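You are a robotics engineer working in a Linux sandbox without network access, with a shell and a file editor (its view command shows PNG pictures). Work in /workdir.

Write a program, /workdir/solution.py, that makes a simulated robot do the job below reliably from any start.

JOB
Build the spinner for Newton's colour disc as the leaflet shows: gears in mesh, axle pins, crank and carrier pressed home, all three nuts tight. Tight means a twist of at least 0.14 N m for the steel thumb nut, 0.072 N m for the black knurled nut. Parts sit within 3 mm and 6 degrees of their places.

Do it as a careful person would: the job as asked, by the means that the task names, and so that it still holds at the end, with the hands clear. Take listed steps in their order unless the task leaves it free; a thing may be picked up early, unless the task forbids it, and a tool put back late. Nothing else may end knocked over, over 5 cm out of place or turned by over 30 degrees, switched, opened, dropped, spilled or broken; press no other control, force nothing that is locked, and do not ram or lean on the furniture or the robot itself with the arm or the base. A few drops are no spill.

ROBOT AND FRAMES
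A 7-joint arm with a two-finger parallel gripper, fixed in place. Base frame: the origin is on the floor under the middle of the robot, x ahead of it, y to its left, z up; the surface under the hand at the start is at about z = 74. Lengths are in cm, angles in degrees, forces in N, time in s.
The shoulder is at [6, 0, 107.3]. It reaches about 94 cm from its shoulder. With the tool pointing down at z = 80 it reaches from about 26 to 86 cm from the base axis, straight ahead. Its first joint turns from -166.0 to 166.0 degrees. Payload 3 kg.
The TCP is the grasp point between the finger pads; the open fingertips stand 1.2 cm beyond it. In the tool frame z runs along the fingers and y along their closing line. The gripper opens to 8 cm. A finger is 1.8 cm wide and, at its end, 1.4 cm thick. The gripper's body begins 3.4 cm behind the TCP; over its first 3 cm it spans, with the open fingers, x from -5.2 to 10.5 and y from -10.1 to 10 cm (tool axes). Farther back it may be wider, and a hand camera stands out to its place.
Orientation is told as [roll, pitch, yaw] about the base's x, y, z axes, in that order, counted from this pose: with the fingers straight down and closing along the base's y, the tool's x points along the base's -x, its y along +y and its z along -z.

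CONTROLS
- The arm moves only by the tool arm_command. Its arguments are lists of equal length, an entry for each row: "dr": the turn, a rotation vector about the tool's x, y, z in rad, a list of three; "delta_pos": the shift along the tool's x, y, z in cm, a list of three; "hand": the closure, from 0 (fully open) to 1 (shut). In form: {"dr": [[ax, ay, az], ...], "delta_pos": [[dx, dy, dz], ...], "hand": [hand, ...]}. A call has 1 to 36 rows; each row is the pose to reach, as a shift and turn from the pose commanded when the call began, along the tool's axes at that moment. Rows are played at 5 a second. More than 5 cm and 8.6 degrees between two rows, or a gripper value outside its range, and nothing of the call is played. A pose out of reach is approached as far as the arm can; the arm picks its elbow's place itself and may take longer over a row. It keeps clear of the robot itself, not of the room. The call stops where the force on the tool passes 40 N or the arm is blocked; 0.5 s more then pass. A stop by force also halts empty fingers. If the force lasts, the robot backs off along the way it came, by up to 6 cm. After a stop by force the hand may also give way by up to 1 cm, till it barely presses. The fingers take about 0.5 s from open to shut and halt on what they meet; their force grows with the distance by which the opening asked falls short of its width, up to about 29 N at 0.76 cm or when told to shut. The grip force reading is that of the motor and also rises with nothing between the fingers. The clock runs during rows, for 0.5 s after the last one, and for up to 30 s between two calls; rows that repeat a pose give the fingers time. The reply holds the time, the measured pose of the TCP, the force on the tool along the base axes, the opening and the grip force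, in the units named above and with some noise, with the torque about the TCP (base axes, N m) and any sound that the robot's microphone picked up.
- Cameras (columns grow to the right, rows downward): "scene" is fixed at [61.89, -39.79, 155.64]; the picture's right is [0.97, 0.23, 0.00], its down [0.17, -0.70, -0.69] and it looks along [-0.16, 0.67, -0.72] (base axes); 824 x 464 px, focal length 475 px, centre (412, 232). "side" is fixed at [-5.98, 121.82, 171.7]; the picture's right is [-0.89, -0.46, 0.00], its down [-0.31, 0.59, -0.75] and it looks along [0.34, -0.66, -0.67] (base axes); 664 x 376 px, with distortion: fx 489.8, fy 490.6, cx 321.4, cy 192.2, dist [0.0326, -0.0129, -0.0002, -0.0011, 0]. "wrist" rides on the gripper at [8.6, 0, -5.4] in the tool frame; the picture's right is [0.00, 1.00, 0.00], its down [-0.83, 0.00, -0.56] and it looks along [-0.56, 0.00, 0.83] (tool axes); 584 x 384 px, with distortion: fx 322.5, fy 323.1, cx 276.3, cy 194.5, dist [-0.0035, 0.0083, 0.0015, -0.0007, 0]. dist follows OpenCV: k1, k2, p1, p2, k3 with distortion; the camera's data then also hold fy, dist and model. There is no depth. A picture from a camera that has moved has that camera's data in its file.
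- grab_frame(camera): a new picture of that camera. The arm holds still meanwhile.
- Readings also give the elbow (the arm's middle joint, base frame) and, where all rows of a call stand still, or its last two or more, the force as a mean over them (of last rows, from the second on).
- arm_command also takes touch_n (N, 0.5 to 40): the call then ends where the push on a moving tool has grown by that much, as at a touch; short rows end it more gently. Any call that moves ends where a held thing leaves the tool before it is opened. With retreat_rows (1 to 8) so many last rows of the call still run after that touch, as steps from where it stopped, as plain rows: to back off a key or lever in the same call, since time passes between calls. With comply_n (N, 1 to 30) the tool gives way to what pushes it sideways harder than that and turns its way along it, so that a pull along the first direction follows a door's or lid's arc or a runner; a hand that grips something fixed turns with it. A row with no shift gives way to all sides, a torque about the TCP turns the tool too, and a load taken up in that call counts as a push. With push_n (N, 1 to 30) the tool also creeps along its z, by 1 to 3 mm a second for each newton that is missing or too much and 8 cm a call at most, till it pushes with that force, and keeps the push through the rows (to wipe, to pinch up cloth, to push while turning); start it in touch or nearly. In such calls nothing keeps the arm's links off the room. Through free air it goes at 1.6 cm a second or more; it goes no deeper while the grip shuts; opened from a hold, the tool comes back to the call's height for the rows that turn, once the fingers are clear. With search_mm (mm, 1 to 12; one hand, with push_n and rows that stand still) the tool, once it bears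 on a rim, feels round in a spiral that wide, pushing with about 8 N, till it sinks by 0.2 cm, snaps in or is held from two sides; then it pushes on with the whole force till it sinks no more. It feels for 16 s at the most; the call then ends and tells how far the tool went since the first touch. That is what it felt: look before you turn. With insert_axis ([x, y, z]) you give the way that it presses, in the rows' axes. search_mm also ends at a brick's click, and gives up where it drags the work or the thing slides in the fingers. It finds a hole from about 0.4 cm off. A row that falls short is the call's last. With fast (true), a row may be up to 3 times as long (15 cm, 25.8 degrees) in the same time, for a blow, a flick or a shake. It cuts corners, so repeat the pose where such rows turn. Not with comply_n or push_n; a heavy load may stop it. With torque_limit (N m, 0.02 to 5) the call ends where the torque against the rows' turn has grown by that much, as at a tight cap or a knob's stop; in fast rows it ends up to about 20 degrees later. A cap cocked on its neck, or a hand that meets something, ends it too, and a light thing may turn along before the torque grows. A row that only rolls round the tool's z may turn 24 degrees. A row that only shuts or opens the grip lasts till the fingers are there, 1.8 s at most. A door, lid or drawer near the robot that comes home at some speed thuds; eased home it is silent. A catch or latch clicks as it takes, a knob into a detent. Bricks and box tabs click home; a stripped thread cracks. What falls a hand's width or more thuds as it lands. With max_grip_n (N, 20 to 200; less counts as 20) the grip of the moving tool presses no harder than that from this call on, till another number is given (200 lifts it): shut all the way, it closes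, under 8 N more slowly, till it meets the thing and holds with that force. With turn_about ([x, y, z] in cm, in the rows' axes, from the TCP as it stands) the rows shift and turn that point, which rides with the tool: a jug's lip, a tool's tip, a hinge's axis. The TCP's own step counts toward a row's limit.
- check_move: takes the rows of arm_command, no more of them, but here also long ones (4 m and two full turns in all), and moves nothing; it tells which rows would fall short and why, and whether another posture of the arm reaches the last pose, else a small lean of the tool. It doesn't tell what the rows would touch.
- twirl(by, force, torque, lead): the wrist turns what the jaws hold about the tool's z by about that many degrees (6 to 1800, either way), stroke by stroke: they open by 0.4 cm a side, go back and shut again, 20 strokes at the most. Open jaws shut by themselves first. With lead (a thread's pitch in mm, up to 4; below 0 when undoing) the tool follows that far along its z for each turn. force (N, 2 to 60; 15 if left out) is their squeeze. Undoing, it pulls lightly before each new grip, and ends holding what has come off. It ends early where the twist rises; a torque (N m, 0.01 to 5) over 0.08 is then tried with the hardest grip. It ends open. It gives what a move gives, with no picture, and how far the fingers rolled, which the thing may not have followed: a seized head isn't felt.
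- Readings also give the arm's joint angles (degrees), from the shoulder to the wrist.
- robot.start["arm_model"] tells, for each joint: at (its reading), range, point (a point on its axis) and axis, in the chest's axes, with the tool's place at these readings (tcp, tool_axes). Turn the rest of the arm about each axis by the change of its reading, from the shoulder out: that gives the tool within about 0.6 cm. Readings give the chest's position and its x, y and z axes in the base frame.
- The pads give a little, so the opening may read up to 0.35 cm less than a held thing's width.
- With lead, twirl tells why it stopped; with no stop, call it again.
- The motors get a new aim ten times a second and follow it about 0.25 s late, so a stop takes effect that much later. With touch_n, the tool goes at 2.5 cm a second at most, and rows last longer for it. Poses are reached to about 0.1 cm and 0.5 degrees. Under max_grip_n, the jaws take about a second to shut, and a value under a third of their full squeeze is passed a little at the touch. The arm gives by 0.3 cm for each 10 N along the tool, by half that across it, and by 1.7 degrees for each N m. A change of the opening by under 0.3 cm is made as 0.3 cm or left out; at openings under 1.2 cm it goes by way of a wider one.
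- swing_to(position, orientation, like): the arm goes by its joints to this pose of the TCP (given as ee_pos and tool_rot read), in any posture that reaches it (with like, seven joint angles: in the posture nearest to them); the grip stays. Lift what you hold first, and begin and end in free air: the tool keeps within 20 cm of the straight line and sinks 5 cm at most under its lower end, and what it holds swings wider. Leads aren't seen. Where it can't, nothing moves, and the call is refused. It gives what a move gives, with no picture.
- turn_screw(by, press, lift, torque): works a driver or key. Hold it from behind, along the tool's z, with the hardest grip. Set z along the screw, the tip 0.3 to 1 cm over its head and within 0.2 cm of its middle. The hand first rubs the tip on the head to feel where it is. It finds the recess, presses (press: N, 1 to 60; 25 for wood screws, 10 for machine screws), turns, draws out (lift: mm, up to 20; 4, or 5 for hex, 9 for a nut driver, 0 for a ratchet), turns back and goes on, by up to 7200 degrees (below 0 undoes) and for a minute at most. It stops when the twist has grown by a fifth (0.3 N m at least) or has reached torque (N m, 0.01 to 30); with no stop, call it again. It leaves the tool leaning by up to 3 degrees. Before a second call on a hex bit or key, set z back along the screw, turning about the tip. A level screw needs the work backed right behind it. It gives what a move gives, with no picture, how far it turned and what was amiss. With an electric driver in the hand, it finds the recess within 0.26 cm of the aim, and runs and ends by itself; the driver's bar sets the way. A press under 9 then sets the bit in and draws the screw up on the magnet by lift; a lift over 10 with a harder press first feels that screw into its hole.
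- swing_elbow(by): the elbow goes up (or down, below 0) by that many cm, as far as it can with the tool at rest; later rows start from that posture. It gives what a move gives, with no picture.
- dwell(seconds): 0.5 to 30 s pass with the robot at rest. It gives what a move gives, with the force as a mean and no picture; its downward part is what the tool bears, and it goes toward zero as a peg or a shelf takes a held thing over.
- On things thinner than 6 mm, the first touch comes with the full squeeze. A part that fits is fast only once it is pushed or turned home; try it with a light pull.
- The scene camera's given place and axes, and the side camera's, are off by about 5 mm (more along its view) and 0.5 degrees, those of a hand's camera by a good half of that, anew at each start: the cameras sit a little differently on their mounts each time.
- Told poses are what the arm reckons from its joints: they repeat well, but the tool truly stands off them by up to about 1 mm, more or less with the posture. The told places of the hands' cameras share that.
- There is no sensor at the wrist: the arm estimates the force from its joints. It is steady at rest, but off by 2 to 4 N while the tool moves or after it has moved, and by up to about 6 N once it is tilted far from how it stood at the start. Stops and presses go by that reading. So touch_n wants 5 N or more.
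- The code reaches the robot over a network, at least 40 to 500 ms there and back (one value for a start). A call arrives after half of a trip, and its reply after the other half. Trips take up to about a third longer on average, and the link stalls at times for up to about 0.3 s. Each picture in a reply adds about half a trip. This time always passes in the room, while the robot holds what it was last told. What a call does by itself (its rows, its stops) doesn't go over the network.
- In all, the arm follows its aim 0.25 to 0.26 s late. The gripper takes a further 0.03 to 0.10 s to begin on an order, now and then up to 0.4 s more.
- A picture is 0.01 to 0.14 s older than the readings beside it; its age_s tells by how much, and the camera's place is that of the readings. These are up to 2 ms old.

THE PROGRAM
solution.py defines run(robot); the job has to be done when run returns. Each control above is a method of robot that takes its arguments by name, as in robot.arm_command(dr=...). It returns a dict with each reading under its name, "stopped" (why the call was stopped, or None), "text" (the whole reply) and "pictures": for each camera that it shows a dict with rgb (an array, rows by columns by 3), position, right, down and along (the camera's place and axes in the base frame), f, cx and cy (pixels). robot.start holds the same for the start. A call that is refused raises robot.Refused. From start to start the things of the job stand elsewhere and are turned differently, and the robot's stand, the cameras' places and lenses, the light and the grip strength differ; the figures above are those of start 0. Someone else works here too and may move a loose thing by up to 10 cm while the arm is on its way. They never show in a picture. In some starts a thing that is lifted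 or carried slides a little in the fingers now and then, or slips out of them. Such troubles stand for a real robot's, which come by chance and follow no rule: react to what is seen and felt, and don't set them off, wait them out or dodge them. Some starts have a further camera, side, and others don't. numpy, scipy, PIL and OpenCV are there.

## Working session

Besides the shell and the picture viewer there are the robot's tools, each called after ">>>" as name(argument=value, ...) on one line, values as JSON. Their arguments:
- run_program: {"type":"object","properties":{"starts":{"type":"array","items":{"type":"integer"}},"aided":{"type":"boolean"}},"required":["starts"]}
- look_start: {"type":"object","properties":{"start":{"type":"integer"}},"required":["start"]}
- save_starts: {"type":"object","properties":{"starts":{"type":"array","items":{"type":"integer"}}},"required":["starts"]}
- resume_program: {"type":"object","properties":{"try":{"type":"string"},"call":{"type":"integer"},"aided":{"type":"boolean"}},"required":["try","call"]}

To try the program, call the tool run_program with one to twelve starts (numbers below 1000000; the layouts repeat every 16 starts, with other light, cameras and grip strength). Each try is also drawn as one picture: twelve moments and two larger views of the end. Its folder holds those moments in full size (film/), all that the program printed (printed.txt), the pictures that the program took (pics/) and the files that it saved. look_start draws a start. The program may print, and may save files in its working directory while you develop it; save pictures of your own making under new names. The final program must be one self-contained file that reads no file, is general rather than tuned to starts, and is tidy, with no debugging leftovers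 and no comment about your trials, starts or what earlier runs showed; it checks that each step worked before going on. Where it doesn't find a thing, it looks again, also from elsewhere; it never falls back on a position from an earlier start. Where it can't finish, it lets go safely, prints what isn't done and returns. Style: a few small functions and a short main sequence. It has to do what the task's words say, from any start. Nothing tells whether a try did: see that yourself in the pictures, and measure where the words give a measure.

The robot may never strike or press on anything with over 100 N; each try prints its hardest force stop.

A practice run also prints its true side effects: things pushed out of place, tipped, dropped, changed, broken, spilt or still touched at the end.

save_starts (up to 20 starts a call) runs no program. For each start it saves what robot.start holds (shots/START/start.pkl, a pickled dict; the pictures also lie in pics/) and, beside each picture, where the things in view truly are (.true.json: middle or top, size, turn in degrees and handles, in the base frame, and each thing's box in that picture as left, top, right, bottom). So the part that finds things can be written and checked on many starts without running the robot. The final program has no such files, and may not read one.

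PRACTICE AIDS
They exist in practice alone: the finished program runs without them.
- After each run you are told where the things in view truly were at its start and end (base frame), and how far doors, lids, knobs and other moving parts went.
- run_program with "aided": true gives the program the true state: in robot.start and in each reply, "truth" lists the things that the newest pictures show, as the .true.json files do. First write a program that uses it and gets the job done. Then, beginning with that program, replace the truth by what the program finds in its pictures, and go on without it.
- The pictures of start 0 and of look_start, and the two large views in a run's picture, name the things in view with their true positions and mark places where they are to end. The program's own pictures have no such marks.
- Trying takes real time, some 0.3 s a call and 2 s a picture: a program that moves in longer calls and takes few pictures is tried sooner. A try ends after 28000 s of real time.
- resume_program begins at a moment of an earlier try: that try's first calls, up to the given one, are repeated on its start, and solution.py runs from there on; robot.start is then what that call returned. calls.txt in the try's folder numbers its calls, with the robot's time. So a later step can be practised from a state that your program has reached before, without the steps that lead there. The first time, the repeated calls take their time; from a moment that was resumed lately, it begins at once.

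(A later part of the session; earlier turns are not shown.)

```bash
cd /workdir; cat src/d_job.py; cat x13_head.py x13.py build.sh final.py
```

```text
# ---------------------------------------------------------------- knowing where things are

NEAR_SIDE = 70.0            # a low hand within this distance from the shoulder stays clear of the leaflet
SWEEP = 105.0               # and within this bearing it stays clear of the robot's body
TRACE = 0.2                 # the score under which a face is not where it is expected
FAINT = 0.26                # from which it may be anywhere else
FOUND = 0.36                # from which it counts as seen where it is expected
SPOTTED = 0.42              # and where it is not
TRACKED = 0.45              # the share of a plate's outline from which it counts as seen
SUNK = -0.4                 # a part that is lower than this against its seat is beside it


@dataclass
class Hold:
    """How a part sits in the fingers: ahead of the TCP and to its left, below it, and turned against the hand."""
    part: Part
    offset: np.ndarray
    below: float
    turn: float

    @property
    def frame(self):
        """The part's axes and origin in the tool's axes."""
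        return tool_axes(-self.turn).T, np.r_[-self.offset[0], self.offset[1], self.below]


@dataclass
class Find:
    """A part as it is seen resting on a floor."""
    pose: Pose
    floor: float
    place: np.ndarray
    score: float

    def point(self, point):
        """Where a point of the part is."""
        return at(self.place, self.pose.laid(point), self.floor)


class Bench:
    """What is known of the bench: the places of the plates and where each part is."""

    def __init__(self, robot):
        self.robot, self.arm = robot, Arm(robot)
        self.places = {}    # of the plates
        self.slid = {}      # how far the robot has slid each plate
        self.fitted = {}    # the parts on the base, and how far each stands over its seat
        self.strays = {}    # place and height of the parts that stand elsewhere than at home
        self.lost = {}      # where the parts that have to be searched for were last had
        self.hold = None
        self.failed = []    # the poses of the hand in which the present step has gone wrong
        self.tried = []     # and the finds that it has gone for in vain
        self.doubts = []
        self.aside = 0.0    # how far to the left of the TCP the fingers meet
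        self.mesh = 0.0     # the turn at which the next gear meshes

    def spot(self, plate, x, y):
        return np.r_[at(self.places[plate], [x, y, 0])[:2], self.places[plate][2]]

    def home_of(self, part):
        return self.spot(part.board, *part.home), BOARD_Z

    def seat_of(self, part):
        return self.spot(BASE, part.seat[0], 0), BASE_Z + part.seat[1]

    def where(self, part):
        if self.hold and part is self.hold.part:
            return held_at(self.arm, self.hold)
        return self.seat_of(part) if part in self.fitted else self.strays.get(part) or self.home_of(part)

    def at_home(self, part):
        return part not in [*self.fitted, *self.strays, *self.lost, self.hold and self.hold.part]

    def lose(self, part, position):
        self.fitted.pop(part, None)
        self.strays.pop(part, None)
        self.lost[part], self.hold = np.r_[position[:2], 0], None

    def floor_at(self, place):
        return max([TABLE_Z] + [plate.z for plate in PLATES if not plate.gap(self.places[plate], place[:2])])

    def is_level(self, find):
        return abs(find.floor - self.floor_at(find.point(find.pose.part.body).mean(0))) < 0.3

    def tries(self, find):
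        """The finds at the same place that the hand has gone for in vain."""
        return [old for old in self.tried if np.linalg.norm((old.place - find.place)[:2]) < 2]

    def likelihood(self, find):
        """A find's score, raised if it rests level on a floor, and lowered for each time that the hand has gone for it in vain."""
        part = find.pose.part
        level = (0.12 if part.top < 1.5 else 0.05) * (self.is_level(find) and find.pose in part.poses)
        return find.score + level - sum(0.03 + 0.05 * (old.pose is find.pose) for old in self.tries(find))

    def bodies(self, without=None):
        """The studs and the parts, as points on their cylinders."""
        known = [part for part in PARTS if part is not without and part not in self.lost]
        return solids(STUDS, self.places[BASE], BASE_Z) + [body for part in known for body in solids(part.bulk, *self.where(part))]

    def pegs(self, without=None):
        """The pegs that parts have left bare."""
        bare = [part for part in PARTS if part is not without and part.bottom >= 0 and not self.at_home(part)]
        return [peg for part in bare
                for peg in solids([(x, 1.2 if part in MATES else 0.4, 0, 1.7) for x, *_ in part.bulk], *self.home_of(part))]

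    def obstacles(self, without=None):
        return np.vstack(self.bodies(without) + self.pegs())

    def patches(self, plate):
        """What a plate looks like from above, with the parts that are on it."""
        patches = list(plate.patches)
        for part in PARTS:
            if part in self.fitted and plate is BASE or self.at_home(part) and plate is part.board:
                x, y = (part.seat[0], 0) if plate is BASE else part.home
                patches += [(x + dx, y, radius, MOTLEY if radius > 4 else part.face.colour) for dx, radius, _, _ in part.bulk]
        return patches

    def merits(self, poses, opening, part=None, more=()):
        """How good these poses (TCP, yaw, lean) are for gripping a part: room for the hand, little turning, and no failure there.

        A merit above 0 means that the hand touches nothing but the floor under its fingers, and none of some more points."""
        arm, merits = self.arm, np.full(len(poses), -np.inf)
        obstacles = np.vstack([self.obstacles(part), *more])
        tops, table = np.vstack([at(self.places[plate], plate.top, plate.z) for plate in PLATES]), GEAR_BOARD.top
        for k, (tcp, yaw, lean) in enumerate(poses):
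            if arm.turns_to(yaw, tcp) and arm.spans(tcp, yaw, lean):
                floors = np.vstack([tops, table + [*tcp[:2], TABLE_Z]])
                under = (np.linalg.norm((floors - tcp)[:, :2], axis=1) < 4) & (floors[:, 2] < tcp[2] - FINGERTIP + 0.05)
                points = np.vstack([obstacles, floors[~under]])
                points = np.vstack([points[np.linalg.norm(points - tcp, axis=1) < 20], tcp - 50 * UP])
                room = min(clearance(points, spot, tool_axes(yaw, lean), opening) for spot in (tcp, way_in(part, tcp, yaw, lean)))
                turn = arm.unwound(yaw, tcp) - arm.bearing(tcp) - np.mean(WRIST_TURNS)
                failures = sum(np.linalg.norm((pose[:3] - tcp)[:2]) < 3 and abs(wrap(pose[3] - yaw, 180)) < 10 for pose in self.failed)
                merits[k] = 40 * min(room, 0.5) + 4 * min(room, 1.3) - abs(turn) / 100 - 12 * failures
        return merits

    def best_yaw(self, tcp, yaws, opening, part=None):
        poses = [(tcp, yaw, 0) for yaw in yaws]
        return yaws[best_in_reach(self.arm, self.merits(poses, opening, part), poses)]

    def free_places(self, pose, turns):
        """The places on the plates, turned so against their bearing, at which a part keeps farthest from other things and from edges."""
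        others, body, finds = KDTree(self.obstacles(pose.part)[:, :2]), pose.laid(pose.part.body)[::3], []
        for plate, x, y, turn in itertools.product(PLATES, range(-10, 11, 2), range(-10, 11, 2), turns):
            spot = self.spot(plate, x, y)[:2]
            yaw = self.arm.bearing(spot) + turn
            place = np.r_[spot - turned(body.mean(0), yaw)[:2], yaw]
            points = at(place, body)[:, :2]
            room = min(others.query(points)[0].min(), plate.margin(self.places[plate], points), 5)
            finds.append(Find(pose, plate.z, place, room - max(abs(self.arm.distance(spot) - NEAR_SIDE + 6) - 5, 0) / 3))
        return sorted(finds, key=lambda find: -find.score)[:20 * len(turns)]


def way_in(part, tcp, yaw, lean):
    """From where the hand goes for a part: from above, or from behind if a big gear overhangs the grip."""
    return tcp + 1.5 * UP - 4 * tool_axes(yaw, lean)[:, 2] * (part is CRANK_SPINDLE)


def best_in_reach(arm, merits, *stages):
    """The number of the choice with the greatest merit whose poses, one from each stage, the arm can take."""
    for k in np.argsort(-merits)[:40]:
        if merits[k] > -np.inf and arm.reaches([poses[k] for poses in stages]):
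            return k
    raise Mishap("the place is out of reach")


def look_at(arm, place, z=LOOK_Z, yaw=None, reach=REACH):
    """A picture with the hand over a place, or as near to it as the arm reaches."""
    arm.hop(np.r_[arm.within(place, reach), z], arm.bearing(place) if yaw is None else yaw, 0)
    return arm.look()


def overview(arm, bearing, distance=64):
    """A picture from high up of the table round a spot."""
    return look_at(arm, arm.shoulder + min(distance - 22, 60) * heading(bearing), TABLE_Z + 36)


def sight(bench, plate, view):
    """The best place for a plate in an overview, and the sum of how well its colours and its outline match there."""
    rough, score = spot_plate(view, plate, bench.patches(plate), bench.arm.shoulder + 65 * heading(bench.arm.yaw), 45)
    place, share = find_plate(view, plate, rough, 2, 5)
    return place, score + min(share, score)


def survey(bench):
    """Finds the base and both boards, looking round from the bearing at which the fixed camera shows the base."""
    arm, sightings = bench.arm, {plate: [] for plate in PLATES}
    scene = View(bench.robot.start["pictures"]["scene"])
    first = arm.bearing(spot_plate(scene, BASE, BASE.patches, arm.shoulder, 110)[0])

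    def merit(trio):
        apart = min(np.linalg.norm((a[0] - b[0])[:2]) for a, b in itertools.combinations(trio, 2))
        return sum(score for _, score in trio) - 6 * (apart < 15)
    for count, turn in enumerate((30, 0, -30, -45, -15, 15, 45, 70, -70, -95, 95), 1):
        view = overview(arm, np.clip(first + turn, -SWEEP, SWEEP))
        for plate in PLATES:
            sightings[plate].append(sight(bench, plate, view))
        best = max(itertools.product(*sightings.values()), key=merit)
        LOG("survey", turn, *[f"{p} {s:.2f}" for p, s in best])
        if count > 2 and merit(best) > 0 and min(score for _, score in best) > (1.0 if count < 7 else 0.85):
            bench.places = {plate: place for plate, (place, _) in zip(PLATES, best)}
            return
    raise Trouble("the base and the two boards were not all found")


def calibrate(bench):
    """Learns how the hand camera sits on its mount from turning and shifting it over the base."""
    arm = bench.arm
    for _ in range(3):
        place = bench.places[BASE]
        bearing = arm.bearing(place)
        views = [look_at(arm, place + aside * heading(bearing + 90), LOOK_Z + rise, bearing + turn)
                 for turn, aside, rise in ((-70, 0, 8), (-70, -5, 0), (20, 6, 0), (20, -6, 0), (110, 5, 0), (170, 0, 0), (110, 0, 8))]
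        mount, place, error = fit_mount(views, find_plate(views[0], BASE, place, 3, 6)[0])
        shares = [find_plate(view, BASE, place, 0, 0)[1] for view in views]
        LOG("mount", mount[:3], np.degrees(mount[3:]), place, error, np.array(shares))
        if error < 0.3 and min(shares) > TRACKED:
            arm.mount, bench.places[BASE] = mount, place
            return
        seek_plate(bench, BASE)
    raise Trouble("the hand camera could not be calibrated on the base")


def track(bench, plate, view):
    """Brings a plate's place up to date from a view; tells whether it is still about there."""
    view = view.behind(bench.bodies())
    place, share = find_plate(view, plate, bench.places[plate], 0, 0)
    if share < 0.85:
        place, share = max((place, share), find_plate(view, plate, bench.places[plate], 2, 3), key=lambda fit: fit[1])
    in_sight = view.share(plate.face.outline, place, plate.z)
    LOG("   ", plate.name, place - bench.places[plate], f"{share:.2f} of {in_sight:.2f}")
    if share > TRACKED and in_sight > 0.1:
        bench.places[plate] = place
    return bench.places[plate] is place


def open_view(bench, plate, view):
    """This view, or one from farther aside if too much of a plate is hidden in it."""
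    arm, part = bench.arm, bench.hold.part
    view, bodies = view.behind(solids(part.bulk, *bench.where(part))), bench.bodies(part)

    def merit(shift):
        share = view.behind([body - shift for body in bodies]).share(plate.face.outline, bench.places[plate] - shift, plate.z)
        return min(share, 0.3) - np.linalg.norm(shift) / 80
    shifts = [np.zeros(3)] + [far * heading(angle) for far in (5, 9) for angle in range(0, 360, 45)]
    shift = max((shift for shift in shifts if arm.distance(arm.aim + shift) < REACH + 1), key=merit)
    if not shift.any():
        return view
    arm.hop(arm.aim + shift)
    return arm.look()


def seek_plate(bench, plate):
    """Finds a plate that has been moved; a held part that is in the way of that is set down."""
    arm, old = bench.arm, bench.places[plate]
    for turn in (0, 15, -15):
        view, fits = overview(arm, arm.bearing(old) + turn, arm.distance(old)), []
        for guess in (old, spot_plate(view, plate, bench.patches(plate), old, 34, old[2] + np.arange(-44, 45, 4))[0]):
            bench.places[plate] = guess
            fits.append(find_plate(view.behind(bench.bodies()), plate, guess, 3, 5))
        bench.places[plate], share = max(fits, key=lambda fit: fit[1])
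        LOG("  SEEK", plate.name, bench.places[plate], bench.places[plate] - old, [round(f[1], 2) for f in fits])
        if share > TRACKED + 0.1:
            return
    bench.places[plate] = old
    if not bench.hold:
        raise Trouble(f"the {plate.name} was not found again")
    set_down(bench, bench.hold.part, *bench.hold.frame)
    seek_plate(bench, plate)
    raise Mishap(f"the {plate.name} had been moved")


# ---------------------------------------------------------------- gripping and setting down

def take(arm, tcp, yaw, width, slack=1.2, approach=4):
    """Comes down round a thing of a known width and grips it; gives where the TCP was as the fingers shut."""
    arm.open_to(width + slack)
    arm.hop(tcp + approach * UP, yaw, 0)
    if not arm.move(tcp, step=0.5, touch_n=10):
        LOG("  BUMP", arm.position - tcp, arm.force, SAID(arm))
        raise Mishap("the hand met something on its way down")
    arm.settle(0.06)
    reached = arm.position
    arm.grip(0)
    if not arm.holds(width):
        LOG("  MISS", arm.opening, SAID(arm))
        raise Mishap("the fingers missed their hold")
    return reached


def scoop(arm, part, tcp, yaw, lean, width):
    """Grips a part whose place is only roughly known, with the fingers just clear of what they touch on the way down."""
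    start = way_in(part, tcp, yaw, lean)
    arm.open_to(width + 2)
    arm.hop(np.r_[start[:2], max(start[2] + 2, LOOK_Z)], yaw, lean)
    if all(arm.move(point, step=0.5, touch_n=9) for point in (start, tcp + 1.5 * UP)):
< truncated lines 299-764 >
...ts into a gap of the pinion that it is to mesh with."""
    mate, face = MATES[part]
    view = look_at(bench.arm, bench.seat_of(mate)[0], LOOK_Z, bench.arm.yaw)
    seat, z = bench.seat_of(mate)
    found, _ = find_face(view, face, z, seat, 0.4)
    LOG("  mate", found[:2] - seat[:2], wrap(found[2] - seat[2] + 15, 30))
    return -wrap(found[2] - seat[2] + 15, 30) * 12 / 28


def grasp(bench, part, place, z):
    """Grips a part that stands at a place and height."""
    arm = bench.arm
    tcp = grip_point(part, place, z, part in bench.strays)
    yaw = bench.best_yaw(tcp, grip_yaws(part, place[2]), part.width + 1.2, part)
    approach = 8 if part in bench.strays else 4
    bench.lose(part, place)
    tcp = take(arm, tcp - bench.aside * heading(yaw + 90), yaw, part.width, approach=approach)
    del bench.lost[part]
    ahead = (place[:2] - tcp[:2]) @ heading(yaw)[:2]
    bench.hold = Hold(part, np.array([ahead, bench.aside]), tcp[2] - z, place[2] - yaw)
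    LOG("  grip", arm.opening, arm.force, bench.hold, arm.reply.get("finger_force"), arm.position - tcp)


def pick(bench, part):
    arm = bench.arm
    if part in MATES:
        bench.mesh = mesh_yaw(bench, part)
    grasp(bench, part, *locate(bench, part))
    bench.tried.clear()
    if not arm.move(arm.aim + 2.2 * UP, step=0.6):
        raise Mishap("the part could not be lifted: " + arm.reply["stopped"])


def held_at(arm, hold):
    """The place and height of a held part."""
    yaw = arm.reply["tool_rot"][2]
    return np.r_[arm.position[:2] + turned(hold.offset, yaw), yaw + hold.turn], arm.position[2] - hold.below


def check_hold(bench, view):
    """Sees how the part sits in the fingers by now; tells whether it could be made out."""
    arm, hold, part = bench.arm, bench.hold, bench.hold.part
    if not arm.holds(part.width):
        raise Mishap("the part has left the fingers")
    place, z = held_at(arm, hold)
    rise, found, score = find_rise(view, part.face, z, place, np.arange(0.15, -0.5, -0.15), 2 * (part in MATES))
    shift = turned(found[:2] - place[:2], -arm.yaw)
    LOG("  in hand", shift + hold.offset * [0, 1], f"rise {rise:.2f} turn {found[2] - place[2] if part.face.period else 0:.2f} score {score:.2f} open {arm.opening}")
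    if score < TRACE or part in PINS:
        return False
    hold.below -= rise
    hold.offset[1] += shift[1]
    hold.turn += found[2] - place[2] if part in MATES else 0
    bench.aside += (hold.offset[1] - bench.aside) / 3
    return True


def present(bench, part):
    """Brings a part to just over its seat; gives the TCP's place when it is home."""
    if not bench.hold:
        bring_near(bench, BASE, [(-STUD_X, 0), (STUD_X, 0)])
        pick(bench, part)
    arm, hold = bench.arm, bench.hold
    for _ in range(3):
        seat, z = bench.seat_of(part)
        yaws = [seat[2] - hold.turn] if part is CRANK and arm.turns_to(seat[2] - hold.turn, seat) else grip_yaws(part, seat[2])
        yaw = bench.best_yaw(np.r_[seat[:2], z + hold.below], yaws, part.width + 1.2, part)
        axes, origin = hold.frame
        carry(bench, part, part.body @ axes.T + origin, np.r_[seat[:2], CARRY_Z], yaw)
        view = arm.look()
        seen = check_hold(bench, view)
        if track(bench, BASE, open_view(bench, BASE, view)):
            break
        seek_plate(bench, BASE)
    else:
        raise Mishap("the base is not seen well enough")
    seat, z = bench.seat_of(part)
    if part in MATES or part is BRIDGE:
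        yaw += wrap(seat[2] + bench.mesh * (part in MATES) - yaw - hold.turn, part.face.period)
    goal = np.r_[seat[:2] - turned(hold.offset, yaw), z + hold.below]
    arm.hop(goal + (part.travel + 2.5) * UP, yaw)
    if arm.move(goal + (part.travel + (0.4 if seen else 1.0)) * UP, step=0.5, touch_n=8):
        arm.settle()
    return goal


def grip_anew(bench, part):
    """Grips a part that is on its seat but not home; gives the TCP's place when it is home."""
    (seat, z), rise = bench.seat_of(part), bench.fitted[part]
    if part is CRANK:
        seat[2] += crank_turn(bench)
    grasp(bench, part, seat, z + rise)
    return np.r_[bench.arm.aim[:2], z + bench.hold.below]


# ---------------------------------------------------------------- joining; each way tells whether the part was felt to go home

def press(arm, force):
    """Presses down, and gives way to what pushes the hand aside."""
    arm.push(force, [arm.pose + np.r_[arm.force[:2] * GIVE * (arm.force[2] > 10), 0, 0, 0]] * 7)


def wiggle(arm, angle):
    arm.push(6, [arm.pose + [0, 0, 0, angle * np.sin(a), 0] for a in np.linspace(0, 2 * np.pi, 17)])
    LOG("  wiggle", arm.force, SAID(arm))


def slide_on(arm, part, goal):
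    """Lowers a held part onto its seat, feeling for the way where it catches."""
    gap = enter(arm, goal, part.travel)
    for attempt in range(4):
        if gap < 0.3:
            break
        if part in MATES and gap < 1.2 or part is BRIDGE and attempt % 2:
            wiggle(arm, 1.5 if part is BRIDGE else 7)
        elif not feel_round(arm):
            arm.move(goal + (gap + 0.1) * UP, step=0.3)
        gap = lower(arm, goal)
    if part in BUSHES:
        press(arm, 12)
        press(arm, 25)
        gap = arm.position[2] - goal[2]
        LOG("  bush press", arm.position - goal, arm.force, SAID(arm))
    return abs(gap) < 0.3 and arm.holds(part.width)


def press_on(arm, part, goal):
    """Enters a held part into a tight fit and presses it until it snaps home."""
    enter(arm, goal, part.travel)
    for force in (15, 25, 30, 30, 30, 30):
        press(arm, force)
        LOG("  press", force, arm.position - goal, arm.force, SAID(arm))
        if "snap" in arm.heard:
            return True
    return False


def screw_on(arm, part, goal):
    """Screws a thumb nut down until it has twice in a row withstood more than the twist that it needs."""
    enter(arm, goal, part.travel)
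    tight = 0
    for _ in range(7):
        why = arm.twirl(by=1800, force=25, torque=0.22, lead=1.0)
        LOG("  twirl", arm.position - goal, arm.force, SAID(arm))
        tight = tight + 1 if "rose to the torque" in why else 0
        if tight == 2 or "nothing" in why:
            break
        arm.move(np.r_[arm.aim[:2], max(arm.aim[2], goal[2])])
    return tight == 2


def wind_back(arm, part, spot, force):
    """Lets go of a nut, rolls the hand back for a full stroke, grips the nut anew and bears down on it."""
    arm.ease()
    arm.grip(part.width + 0.8)
    arm.move(spot)
    arm.roll(arm.bearing(spot) + WRIST_TURNS[1] - 12 - arm.yaw)
    arm.settle(0.06)
    arm.grip(0)
    if not arm.holds(part.width):
        raise Mishap("the nut has left its stud")
    arm.push(force, [arm.pose] * 4)


def screw_on_spindle(arm, part, goal):
    """Screws the black nut down and tightens it. The spindle would turn along, so the hand brakes it by bearing on the nut."""
    enter(arm, goal, part.travel)
    spot = np.r_[arm.aim[:2], goal[2] + 0.1]
    for _ in range(10):
        wind_back(arm, part, spot, 10)
        arm.roll(-264, push_n=10)
        LOG("  stroke", arm.position - goal, arm.force, SAID(arm))
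    for aside in (0.3, 0.4, 0.5):
        wind_back(arm, part, spot, 30)
        arm.push(30, [arm.pose + np.r_[aside * heading(arm.bearing(spot)), 0, 0]] * 4)
        arm.roll(-90, step=4, push_n=30, torque_limit=0.4)
        LOG("  loaded", arm.position - goal, arm.force, arm.reply["wrist_torque"], SAID(arm))
        held = [not arm.roll(-18, step=3, push_n=30, torque_limit=0.12) for _ in range(4)]
        LOG("  held", held, arm.force, arm.heard)
        arm.move(np.r_[spot[:2], arm.aim[2]], step=0.2)
        if sum(held) >= 3:
            return True
    return False


JOINS = {**dict.fromkeys([*PINS, CRANK, CARRIER], press_on), **dict.fromkeys(THUMB_NUTS, screw_on), BLACK_NUT: screw_on_spindle}


# ---------------------------------------------------------------- the steps of the job

def inspect(bench, part, gap, yaw):
    """How far over its seat a part is seen to stand, which can't be much more than the gap that was felt; and the score."""
    view = bench.arm.look()
    track(bench, BASE, view)
    seat, z = bench.seat_of(part)
    rises = np.arange(-0.15, np.clip(gap, 0, 3) + 0.6, 0.15)
    rise, _, score = find_rise(view, part.face, z, np.r_[seat[:2], yaw], rises, 2 if part is BRIDGE else 15)
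    LOG("  seated", f"rise {rise:.2f} score {score:.2f}")
    return rise, score


def fit(bench, part):
    """Joins a part, and checks by feel and by sight that it is home."""
    arm, again = bench.arm, part in bench.fitted
    goal = grip_anew(bench, part) if again else present(bench, part)
    felt_home = JOINS.get(part, slide_on)(arm, part, goal)
    gap, yaw = arm.position[2] - goal[2], bench.where(part)[0][2]
    bench.hold, bench.fitted[part] = None, gap
    release(arm, part.width + 1.2)
    rise, score = inspect(bench, part, gap, yaw)
    bench.fitted[part] = rise if score > FOUND else max(gap, 0)
    if felt_home and (again or bench.fitted[part] < 0.3):
        return
    if not felt_home and (score < TRACE or rise < SUNK):
        bench.lose(part, goal)
    elif again and gap < 0.2:
        return bench.doubts.append(f"the {part.name} is on its seat, but was not felt to be fast")
    raise Mishap(f"the {part.name} is not home")


def crank_turn(bench):
    """How far the crank is turned from the way that the leaflet shows."""
    view = look_at(bench.arm, bench.seat_of(CRANK)[0], CARRY_Z, bench.arm.bearing(bench.seat_of(CRANK)[0]) + 44)
    track(bench, BASE, view)
    seat, z = bench.seat_of(CRANK)
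    place, score = match_face([view], CRANK.face, z, seat, 0.25, seat[2] + np.arange(-180, 180, 2))
    LOG("  crank", place - seat, score)
    return place[2] - seat[2] if score > FAINT else 0.0


def set_crank(bench):
    """Turns the crank back by what tightening the black nut has turned it."""
    arm = bench.arm
    for _ in range(3):
        turn = crank_turn(bench)
        if abs(turn) < 3:
            return
        seat, z = bench.seat_of(CRANK)
        tcp, back = np.r_[seat[:2], z + CRANK.grip_z], np.clip(-turn, -100, 100)
        yaws = [yaw for yaw in grip_yaws(CRANK, seat[2] + turn) if abs(arm.unwound(yaw, tcp) + back - arm.bearing(tcp) - 44) < 144]
        take(arm, tcp, bench.best_yaw(tcp, yaws, CRANK.width + 1.2, CRANK), CRANK.width)
        arm.roll(back, step=3, torque_limit=0.8)
        LOG("  turned", arm.force, SAID(arm))
        release(arm, CRANK.width + 1.2)


def back_off(bench, start_over):
    """Gets the hand clear after a mishap. A part that it still has as it should is kept, unless the step is to start over."""
    arm, hold = bench.arm, bench.hold
    has_something = arm.hand == 1 and arm.opening > 0.25
    if hold and (arm.holds(hold.part.width) or has_something and arm.position[2] > LOOK_Z):
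        arm.move(np.r_[arm.aim[:2], max(arm.aim[2], CARRY_Z)], step=1.0)
        if start_over or not arm.holds(hold.part.width):
            set_down(bench, hold.part, *hold.frame)
        return
    if has_something and bench.lost:
        arm.move(np.r_[arm.aim[:2], TABLE_Z + FINGERTIP], step=0.4, touch_n=7)
    for part in [hold.part] if hold else list(bench.lost) * (arm.hand == 1):
        bench.lose(part, arm.position)
    release(arm, arm.opening + 1.2)


def persist(step, bench, *what):
    """Does a step, and tries it anew after a mishap."""
    last, bench.failed = None, []
    for attempt in range(12):
        try:
            if last:
                back_off(bench, attempt % 3 == 0)
            return step(bench, *what)
        except Mishap as mishap:
            LOG("  MISHAP", mishap, bench.arm.position, bench.arm.opening, SAID(bench.arm))
            print(f"At {bench.arm.reply['time_s']:.0f} s: {mishap}.")
            last = mishap
            bench.failed.append(bench.arm.pose)
    raise Trouble(last)


def assemble(bench):
    for part in PARTS:
        if part not in bench.fitted:
            persist(fit, bench, part)
    persist(set_crank, bench)


def leave(bench):
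    """Puts down what the hand still has, slides the boards back and lifts the hand clear."""
    if bench.hold or bench.arm.hand == 1:
        back_off(bench, True)
    put_back(bench)
    overview(bench.arm, bench.arm.bearing(bench.places.get(BASE, bench.arm.aim)))


def run(robot):
    bench = Bench(robot)
    try:
        for step in (survey, calibrate, take_stock):
            persist(step, bench)
        assemble(bench)
        print("All parts are fitted and the three nuts are tight.")
    except Trouble as trouble:
        LOG("NOT DONE", trouble)
        print(f"Not done: {trouble}. Still to fit:", ", ".join(part.name for part in PARTS if part not in bench.fitted) or "nothing")
    try:
        persist(leave, bench)
    except Trouble as trouble:
        print(f"The bench is not tidy: {trouble}.")
    for doubt in bench.doubts:
        print(f"Not sure: {doubt}.")
    LOG("END", bench.doubts, SAID(bench.arm))

import re
def peak(arm):
    m = re.search(r"limit at (\d+)", arm.reply["stopped"] or ""); return int(m.group(1)) if m else 0
def show(arm, what): print(what, peak(arm), np.round(arm.position, 2), arm.reply["tool_rot"], arm.force, arm.reply["wrist_torque"], arm.opening, arm.reply["finger_force"], arm.reply["time_s"])

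import re
def peak(arm):
    m = re.search(r"limit at (\d+)", arm.reply["stopped"] or ""); return int(m.group(1)) if m else 0
def show(arm, what): print(what, peak(arm), np.round(arm.position, 2), arm.reply["tool_rot"], arm.force, arm.reply["wrist_torque"], arm.opening, arm.reply["finger_force"], arm.reply["time_s"])
def run(robot):
    arm = Arm(robot); yaw = arm.yaw; p0 = arm.aim + 0.1 * UP; out = []
    for k in range(30):
        arm.grip(0); a = arm.reply["finger_force"]; f = peak(arm)
        arm.move(p0 + 0.5 * UP, step=0.6); b = arm.reply["finger_force"]; arm.move(p0); arm.grip(1.8)
        out.append(f"{f}/{a:.0f}/{b:.0f}")
    print(*out)
cat src/a_model.py src/b_vision.py src/c_arm.py src/d_job.py src/z_debug.py $1 > solution.py; python3 -m py_compile solution.py
import ast,re
s=''.join(open(f'/workdir/src/{n}.py').read() for n in ('a_model','b_vision','c_arm','d_job'))
s=''.join(l for l in s.splitlines(True) if not l.strip().startswith('LOG('))
assert not re.search(r'\b(LOG|SAID|TRUTH|MARK)\b|open\(',s)
open('/workdir/solution.py','w').write(s); tree=ast.parse(s)
for fn in ast.walk(tree):
    if isinstance(fn,ast.FunctionDef):
        names=[n for n in ast.walk(fn) if isinstance(n,ast.Name)]; loads={n.id for n in names if isinstance(n.ctx,ast.Load)}
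        un={n.id for n in names if isinstance(n.ctx,ast.Store)}|{a.arg for a in fn.args.args}
        un=un-loads-{'_','self'}
        if un: print('unused in',fn.name,un)
for n in re.findall(r'^\s*def (\w+)|^([A-Z_]+) =',s,re.M):
    n=n[0] or n[1]
    if len(re.findall(r'\b'+n+r'\b',s))<2: print('unused',n)
print(len(s.splitlines()),'lines; longest',max(map(len,s.splitlines())))
```

```bash
cd /workdir; sed -n 298,540p src/d_job.py
```

```text
    if all(arm.move(point, step=0.5, touch_n=9) for point in (start, tcp + 1.5 * UP)):
        if not arm.move(tcp, step=0.25, touch_n=6):
            arm.move(np.r_[tcp[:2], arm.position[2] + 0.1])
        arm.settle(0.06)
    if arm.position[2] < tcp[2] + 1.4:
        arm.grip(0)
    LOG("  scoop", arm.position - tcp, arm.opening, f"of {width:.1f} yaw {wrap(yaw - arm.bearing(tcp)):.0f} lean {lean}", SAID(arm))
    if arm.hand < 1 or arm.opening < 0.25:
        raise Mishap("the fingers missed their hold")


def carry(bench, part, body, goal, yaw, lean=0.0):
    """Carries a part, given by points in the tool's axes, slowly and no higher than it takes to clear what is on the way.

    From the bare table it first goes over the nearest plate, and so away from the table's edge."""
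    arm, points, rows = bench.arm, bench.obstacles(part), [bench.arm.pose]
    if bench.floor_at(arm.aim) == TABLE_Z:
        tops = np.vstack([at(bench.places[plate], 0.9 * plate.top, arm.aim[2]) for plate in PLATES])
        rows += arm.rows_to(arm.pose, min(tops, key=lambda top: np.linalg.norm(top - arm.aim)), step=2.5)
    rows = np.array(rows + arm.rows_to(rows[-1], np.r_[goal[:2], arm.aim[2]], yaw, lean, step=2.5))
    for row in rows:
        axes = tool_axes(*row[3:])
        held = body @ axes.T
        under = KDTree(row[:2] + held[:, :2]).query(points[:, :2])[0] < 3
        row[2] = points[under, 2].max(initial=BASE_Z) + 2.2 - min(held[:, 2].min(), -FINGERTIP)
        while clearance(points, row[:3], axes, arm.opening) < 1.5:
            row[2] += 1
    rows[[0, -1], 2] = np.maximum(rows[[0, -1], 2], [arm.aim[2], goal[2]])
    count = np.arange(len(rows))
    rows[:, 2] = (rows[:, 2] - 3 * abs(count[:, None] - count)).max(1)
    LOG("  carry", len(rows), np.round(rows[:, 2]).astype(int))
    arm.travel(arm.rows_to(arm.pose, rows[0, :3], step=2) + list(rows[1:]) + arm.rows_to(rows[-1], goal, step=2))


def release(arm, width):
    """Opens the fingers, draws them up and sets the hand upright, and the arm too if its elbow has swung out."""
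    arm.ease()
    arm.grip(width)
    arm.move(arm.aim + 4 * UP, step=1.5)
    arm.open_to(8)
    clear = np.r_[arm.within(arm.aim, REACH + 1), np.clip(arm.aim[2] + 5, LOOK_Z, CARRY_Z + 3)]
    arm.travel(arm.rows_to(arm.pose, clear, lean=0, step=3))
    if abs(arm.reply["joint angles"][2]) > 60:
        arm.unwind()


def lower(arm, goal):
    """Lowers the hand until it bears on something; gives how far it then is above the goal."""
    arm.move(np.r_[arm.aim[:2], goal[2] - 0.5], step=0.25, touch_n=7)
    LOG("  lower", arm.position - goal, arm.force, SAID(arm))
    return arm.position[2] - goal[2]


def feel_round(arm, width=3):
    """Feels for an opening under the held part, in a spiral so many mm wide; tells whether it found one."""
    arm.push(12, [arm.pose] * 4, search_mm=width)
    LOG("  search", arm.force, SAID(arm))
    return "sank" in (arm.reply["stopped"] or "")


def enter(arm, goal, travel, width=3):
    """Lowers a held part until it has entered its seat; gives how far the hand then is above the goal."""
    for wider in (0, 2):
        gap = lower(arm, goal)
        if gap < travel - 0.4:
            return gap
        if feel_round(arm, width + wider):
            return lower(arm, goal)
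        arm.move(goal + (gap + 0.4) * UP, step=0.3)
        arm.settle()
    raise Mishap("the part does not enter")


def set_down(bench, part, axes, origin, lean=0):
    """Sets down a part that has these axes and this origin in the tool's: at home if it needs that to stand, else on a free spot."""
    arm, (home, z) = bench.arm, bench.home_of(part)
    body, upright, sides = part.body @ axes.T + origin, tool_axes(0, lean) @ axes, np.arange(-60, 61, 15)
    keyed, in_line = part in (CRANK, BRIDGE), home[2] - np.degrees(np.arctan2(upright[1, 0], upright[0, 0]))
    yaws = in_line + np.arange(0, 360, part.face.period) if keyed else arm.bearing(home) + sides
    homing = (part.bottom < 0 or keyed and not lean) and upright[2, 2] > 0.995 and any(arm.turns_to(yaw, home) for yaw in yaws)
    if homing:
        poses, costs = [(np.r_[home[:2], z] - tool_axes(yaw, lean) @ origin, yaw, lean) for yaw in yaws], 0
    else:
        choices = list(itertools.product(bench.free_places(part.poses[0], [0]), sides, (0, 5, 10, 15) if lean else [0]))
        poses = [(np.r_[spot.place[:2], spot.floor + max(1.6, -min(body @ tool_axes(0, lean + less)[2]))], spot.place[2] + side, lean + less)
                 for spot, side, less in choices]
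        costs = np.array([less / 4 - 2 * spot.score for spot, _, less in choices])
    goal, yaw, lean = poses[best_in_reach(arm, bench.merits(poses, arm.opening + 1.2, part) - costs, poses)]
    carry(bench, part, body, goal + 4 * UP, yaw, lean)
    LOG("  set down", homing, goal, f"yaw {wrap(yaw - arm.bearing(goal)):.0f} lean {lean}", arm.opening, bench.merits([(goal, yaw, lean)], arm.opening + 1.2, part))
    if arm.move(goal + 2.1 * UP, step=0.5, touch_n=8):
        arm.settle()
    bench.lose(part, goal + tool_axes(yaw, lean) @ origin)
    if homing:
        enter(arm, goal, 0.85 if keyed else 1.4, 5)
    else:
        lower(arm, goal)
    release(arm, arm.opening + 1.6)
    if homing:
        del bench.lost[part]


# ---------------------------------------------------------------- getting back a part that has fallen or been moved

def best_find(bench, views, poses, floors, centre, reach, yaws=None):
    """The pose and floor that match best."""
    finds = []
    for pose, floor in itertools.product(poses, floors):
        place, score = match_face(views, pose, floor, centre, reach, np.arange(0, pose.period or 1, 7.5) if yaws is None else yaws)
        finds.append(Find(pose, floor, place, score / pose.full))
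    return max(finds, key=bench.likelihood)


def look_round(bench, spot, z, known):
    """Pictures of a spot from three sides, without the known bodies."""
    arm = bench.arm
    views = [look_at(arm, spot, z, arm.bearing(spot) + turn, NEAR_SIDE + 2).behind(known) for turn in (-75, 45, 165)]
    for plate, view in itertools.product(PLATES, views):
        if plate.gap(bench.places[plate], spot[:2]) < 6:
            track(bench, plate, view)
    return views


def examine(bench, part, lead):
    """How a part lies near a lead, on the table or a plate or leaning on its edge."""
    views, finds = look_round(bench, lead, LOOK_Z + 2, bench.bodies(part) + bench.pegs(part)), []
    near_edge = min(abs(plate.margin(bench.places[plate], lead[:2])) for plate in PLATES) < 8
    floors = TABLE_Z + np.array([0, 0.45, 0.9, 1.35, 1.8, 2.2, 2.7, 3.15, 3.6, 4.05])
    for pose in part.poses + part.leaning * bool(near_edge):
        place = best_find(bench, views, [pose], floors[[0, 3, 5, 7] if pose in part.poses else [0, 5]], lead, 4).place
        finds.append(best_find(bench, views, [pose], floors, place, 1, yaws_of(pose, place[2], 4.5)))
    LOG("    examine", max(finds, key=bench.likelihood).place, *[f"| {f.pose.tip}: +{f.floor - TABLE_Z:.2f} {f.score:.2f}" for f in finds], TRUTH(bench, part))
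    return max(finds, key=bench.likelihood)


def examine_top(bench, part, lead):
    """How a part lies near a lead on top of the fitted parts."""
    twins = [body for twin in bench.fitted if twin.name == part.name for body in solids(twin.bulk, *bench.where(twin))]
    views, finds = look_round(bench, lead, LOOK_Z + 7, twins), []
    top = max(part.seat[1] + part.face.z for part in bench.fitted)
    for pose in part.poses:
        rough = best_find(bench, views, [pose], BASE_Z + np.arange(1.2, top + 0.5, 0.55), lead, 7)
        finds.append(best_find(bench, views, [pose], rough.floor + np.arange(-0.5, 0.6, 0.25), rough.place, 1, yaws_of(pose, rough.place[2], 4.5)))
    LOG("    examine", max(finds, key=bench.likelihood).place, *[f"| {f.pose.tip}: +{f.floor - TABLE_Z:.2f} {f.score:.2f}" for f in finds], TRUTH(bench, part))
    return max(finds, key=bench.likelihood)


def leads(bench, part, turn, least, seen):
    """Places round the one where a part was last had at which something looks like it, but for those seen already."""
    arm, last = bench.arm, bench.lost[part]
    for spot in [last] + [last + 17 * heading(arm.bearing(last) + angle) for angle in (180, 120, -120, 60, -60, 0)]:
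        yaw = arm.bearing(spot) + turn
        view = look_at(arm, spot - 4 * heading(yaw), CARRY_Z, yaw, NEAR_SIDE + 2).behind(bench.bodies(part) + bench.pegs(part))
        for _ in range(2):
            lead = best_find(bench, [view.behind(seen)], part.poses, (TABLE_Z, BOARD_Z + 0.25), spot, 14)
            LOG("  SEARCH", part.name, spot[:2], lead.pose.tip, lead.floor, lead.place, lead.score)
            if lead.score < least or arm.distance(lead.place) > REACH + 7:
                break
            seen.append(lead.point(part.body))
            yield lead.place


def on_seat(bench, part):
    """Whether a part that was lost over its seat has dropped onto it; it then counts as fitted, but not as home."""
    seat = bench.seat_of(part)[0]
    if np.linalg.norm((bench.lost[part] - seat)[:2]) > 3:
        return False
    look_at(bench.arm, seat)
    rise, score = inspect(bench, part, 3, seat[2])
    if score > FOUND and rise > SUNK:
        del bench.lost[part]
        bench.fitted[part] = rise
    return part in bench.fitted


def search(bench, part):
    """Finds a lost part: the first clear match, or the best one after looking all round twice."""
    finds, seen, last = [], [], bench.lost[part]

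    def promise(find):
        return find.score - 0.04 * len(bench.tries(find)) - 0.002 * max(np.linalg.norm((last - find.place)[:2]) - 10, 0)
    for turn, least in ((0, SPOTTED - 0.03), (90, FAINT)):
        for lead in leads(bench, part, turn, least, seen):
            finds.append(examine(bench, part, lead))
            if promise(finds[-1]) > SPOTTED:
                return finds[-1]
        if not turn and on_seat(bench, part):
            raise Mishap(f"the {part.name} has dropped onto its seat")
        if not turn and len(bench.fitted) > 3 and BASE.gap(bench.places[BASE], last[:2]) < 2:
            finds.append(examine_top(bench, part, last))
            if promise(finds[-1]) > SPOTTED + 0.08:
                return finds[-1]
    finds = [find for find in finds if find.score > FAINT]
    if not finds:
        raise Trouble(f"the {part.name} was not found")
    return max(finds, key=promise)


def leaned_grip(find):
    """The TCP's place, the yaw and the lean for taking a fallen part near its top."""
    tcp = find.point(find.pose.grips[-1])
    return np.r_[tcp[:2], max(tcp[2], find.floor + 1.62)], find.place[2], min(find.pose.tip, 45)


def find_again(bench, part):
    find = examine(bench, part, bench.lost[part])
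    if find.score < FAINT:
        raise Mishap(f"the {part.name} is not where it was laid")
    return find


def drag_clear(bench, find):
    """Draws a flat part sideways under the shut fingertips, away from the plate that it lies next to."""
    arm, part = bench.arm, find.pose.part
    tcp = find.point(part.top * UP) + FINGERTIP * UP
    way = max((side * heading(find.place[2] + 90) for side in (-3, 3)),
              key=lambda way: min(plate.gap(bench.places[plate], (tcp + way)[:2]) for plate in PLATES))
    arm.open_to(0.2)
    arm.hop(np.r_[tcp[:2], LOOK_Z], bench.best_yaw(tcp, find.place[2] + np.arange(0, 360, 30), 0.2, part), 0)
    if arm.move(tcp + UP, step=0.5, touch_n=9) and lower(arm, tcp) < 0.5:
        arm.push(8, arm.rows_to(arm.pose, arm.aim + way, step=0.2))
    LOG("  dragged", way, arm.position - tcp, arm.force, SAID(arm))
    bench.lose(part, arm.position)


def ways_to_hold(pose):
    """The holds (point, turn, width, cost) on a part as it lies: about its usual grips, or anywhere across or end to end."""
    askew = (0, 15, -15, 30, -30) if pose.period == 360 else range(0, 180, 180 if pose.period > 30 else 15)
    holds = [(point + shift * heading(turn), turn, pose.width, abs(turn) / 4 * (pose.period > 30) + 16 * shift ** 2)
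             for point, turn, shift in itertools.product(pose.laid(pose.grips), askew, (0, 0.35, -0.35, 0.7, -0.7))]
    for turn in (0, 90) * (pose.period == 360):
        body = turned(pose.laid(pose.part.body), -turn)
        for x in np.arange(body[:, 0].min() + 0.1, body[:, 0].max(), 0.35):
            held = body[abs(body[:, 0] - x) < 0.9]
            left, right = (held[abs(held[:, 1] - end) < 0.2].mean(0) for end in (held[:, 1].max(), held[:, 1].min()))
            cost = 9 + 8 * ((left[0] - x) ** 2 + (right[0] - x) ** 2) + 2 * abs(left[2] - right[2])
            if np.ptp(held[:, 1]) < 7 and cost < 18:
                holds.append((turned(np.r_[x, (left + right)[1:] / 2], turn), turn, np.ptp(held[:, 1]).round(1), cost))
    return holds


def lift_as_it_lies(bench, find):
    """Grips a part wherever there is room; taken askew, it turns into line. Gives how it lies then."""
```

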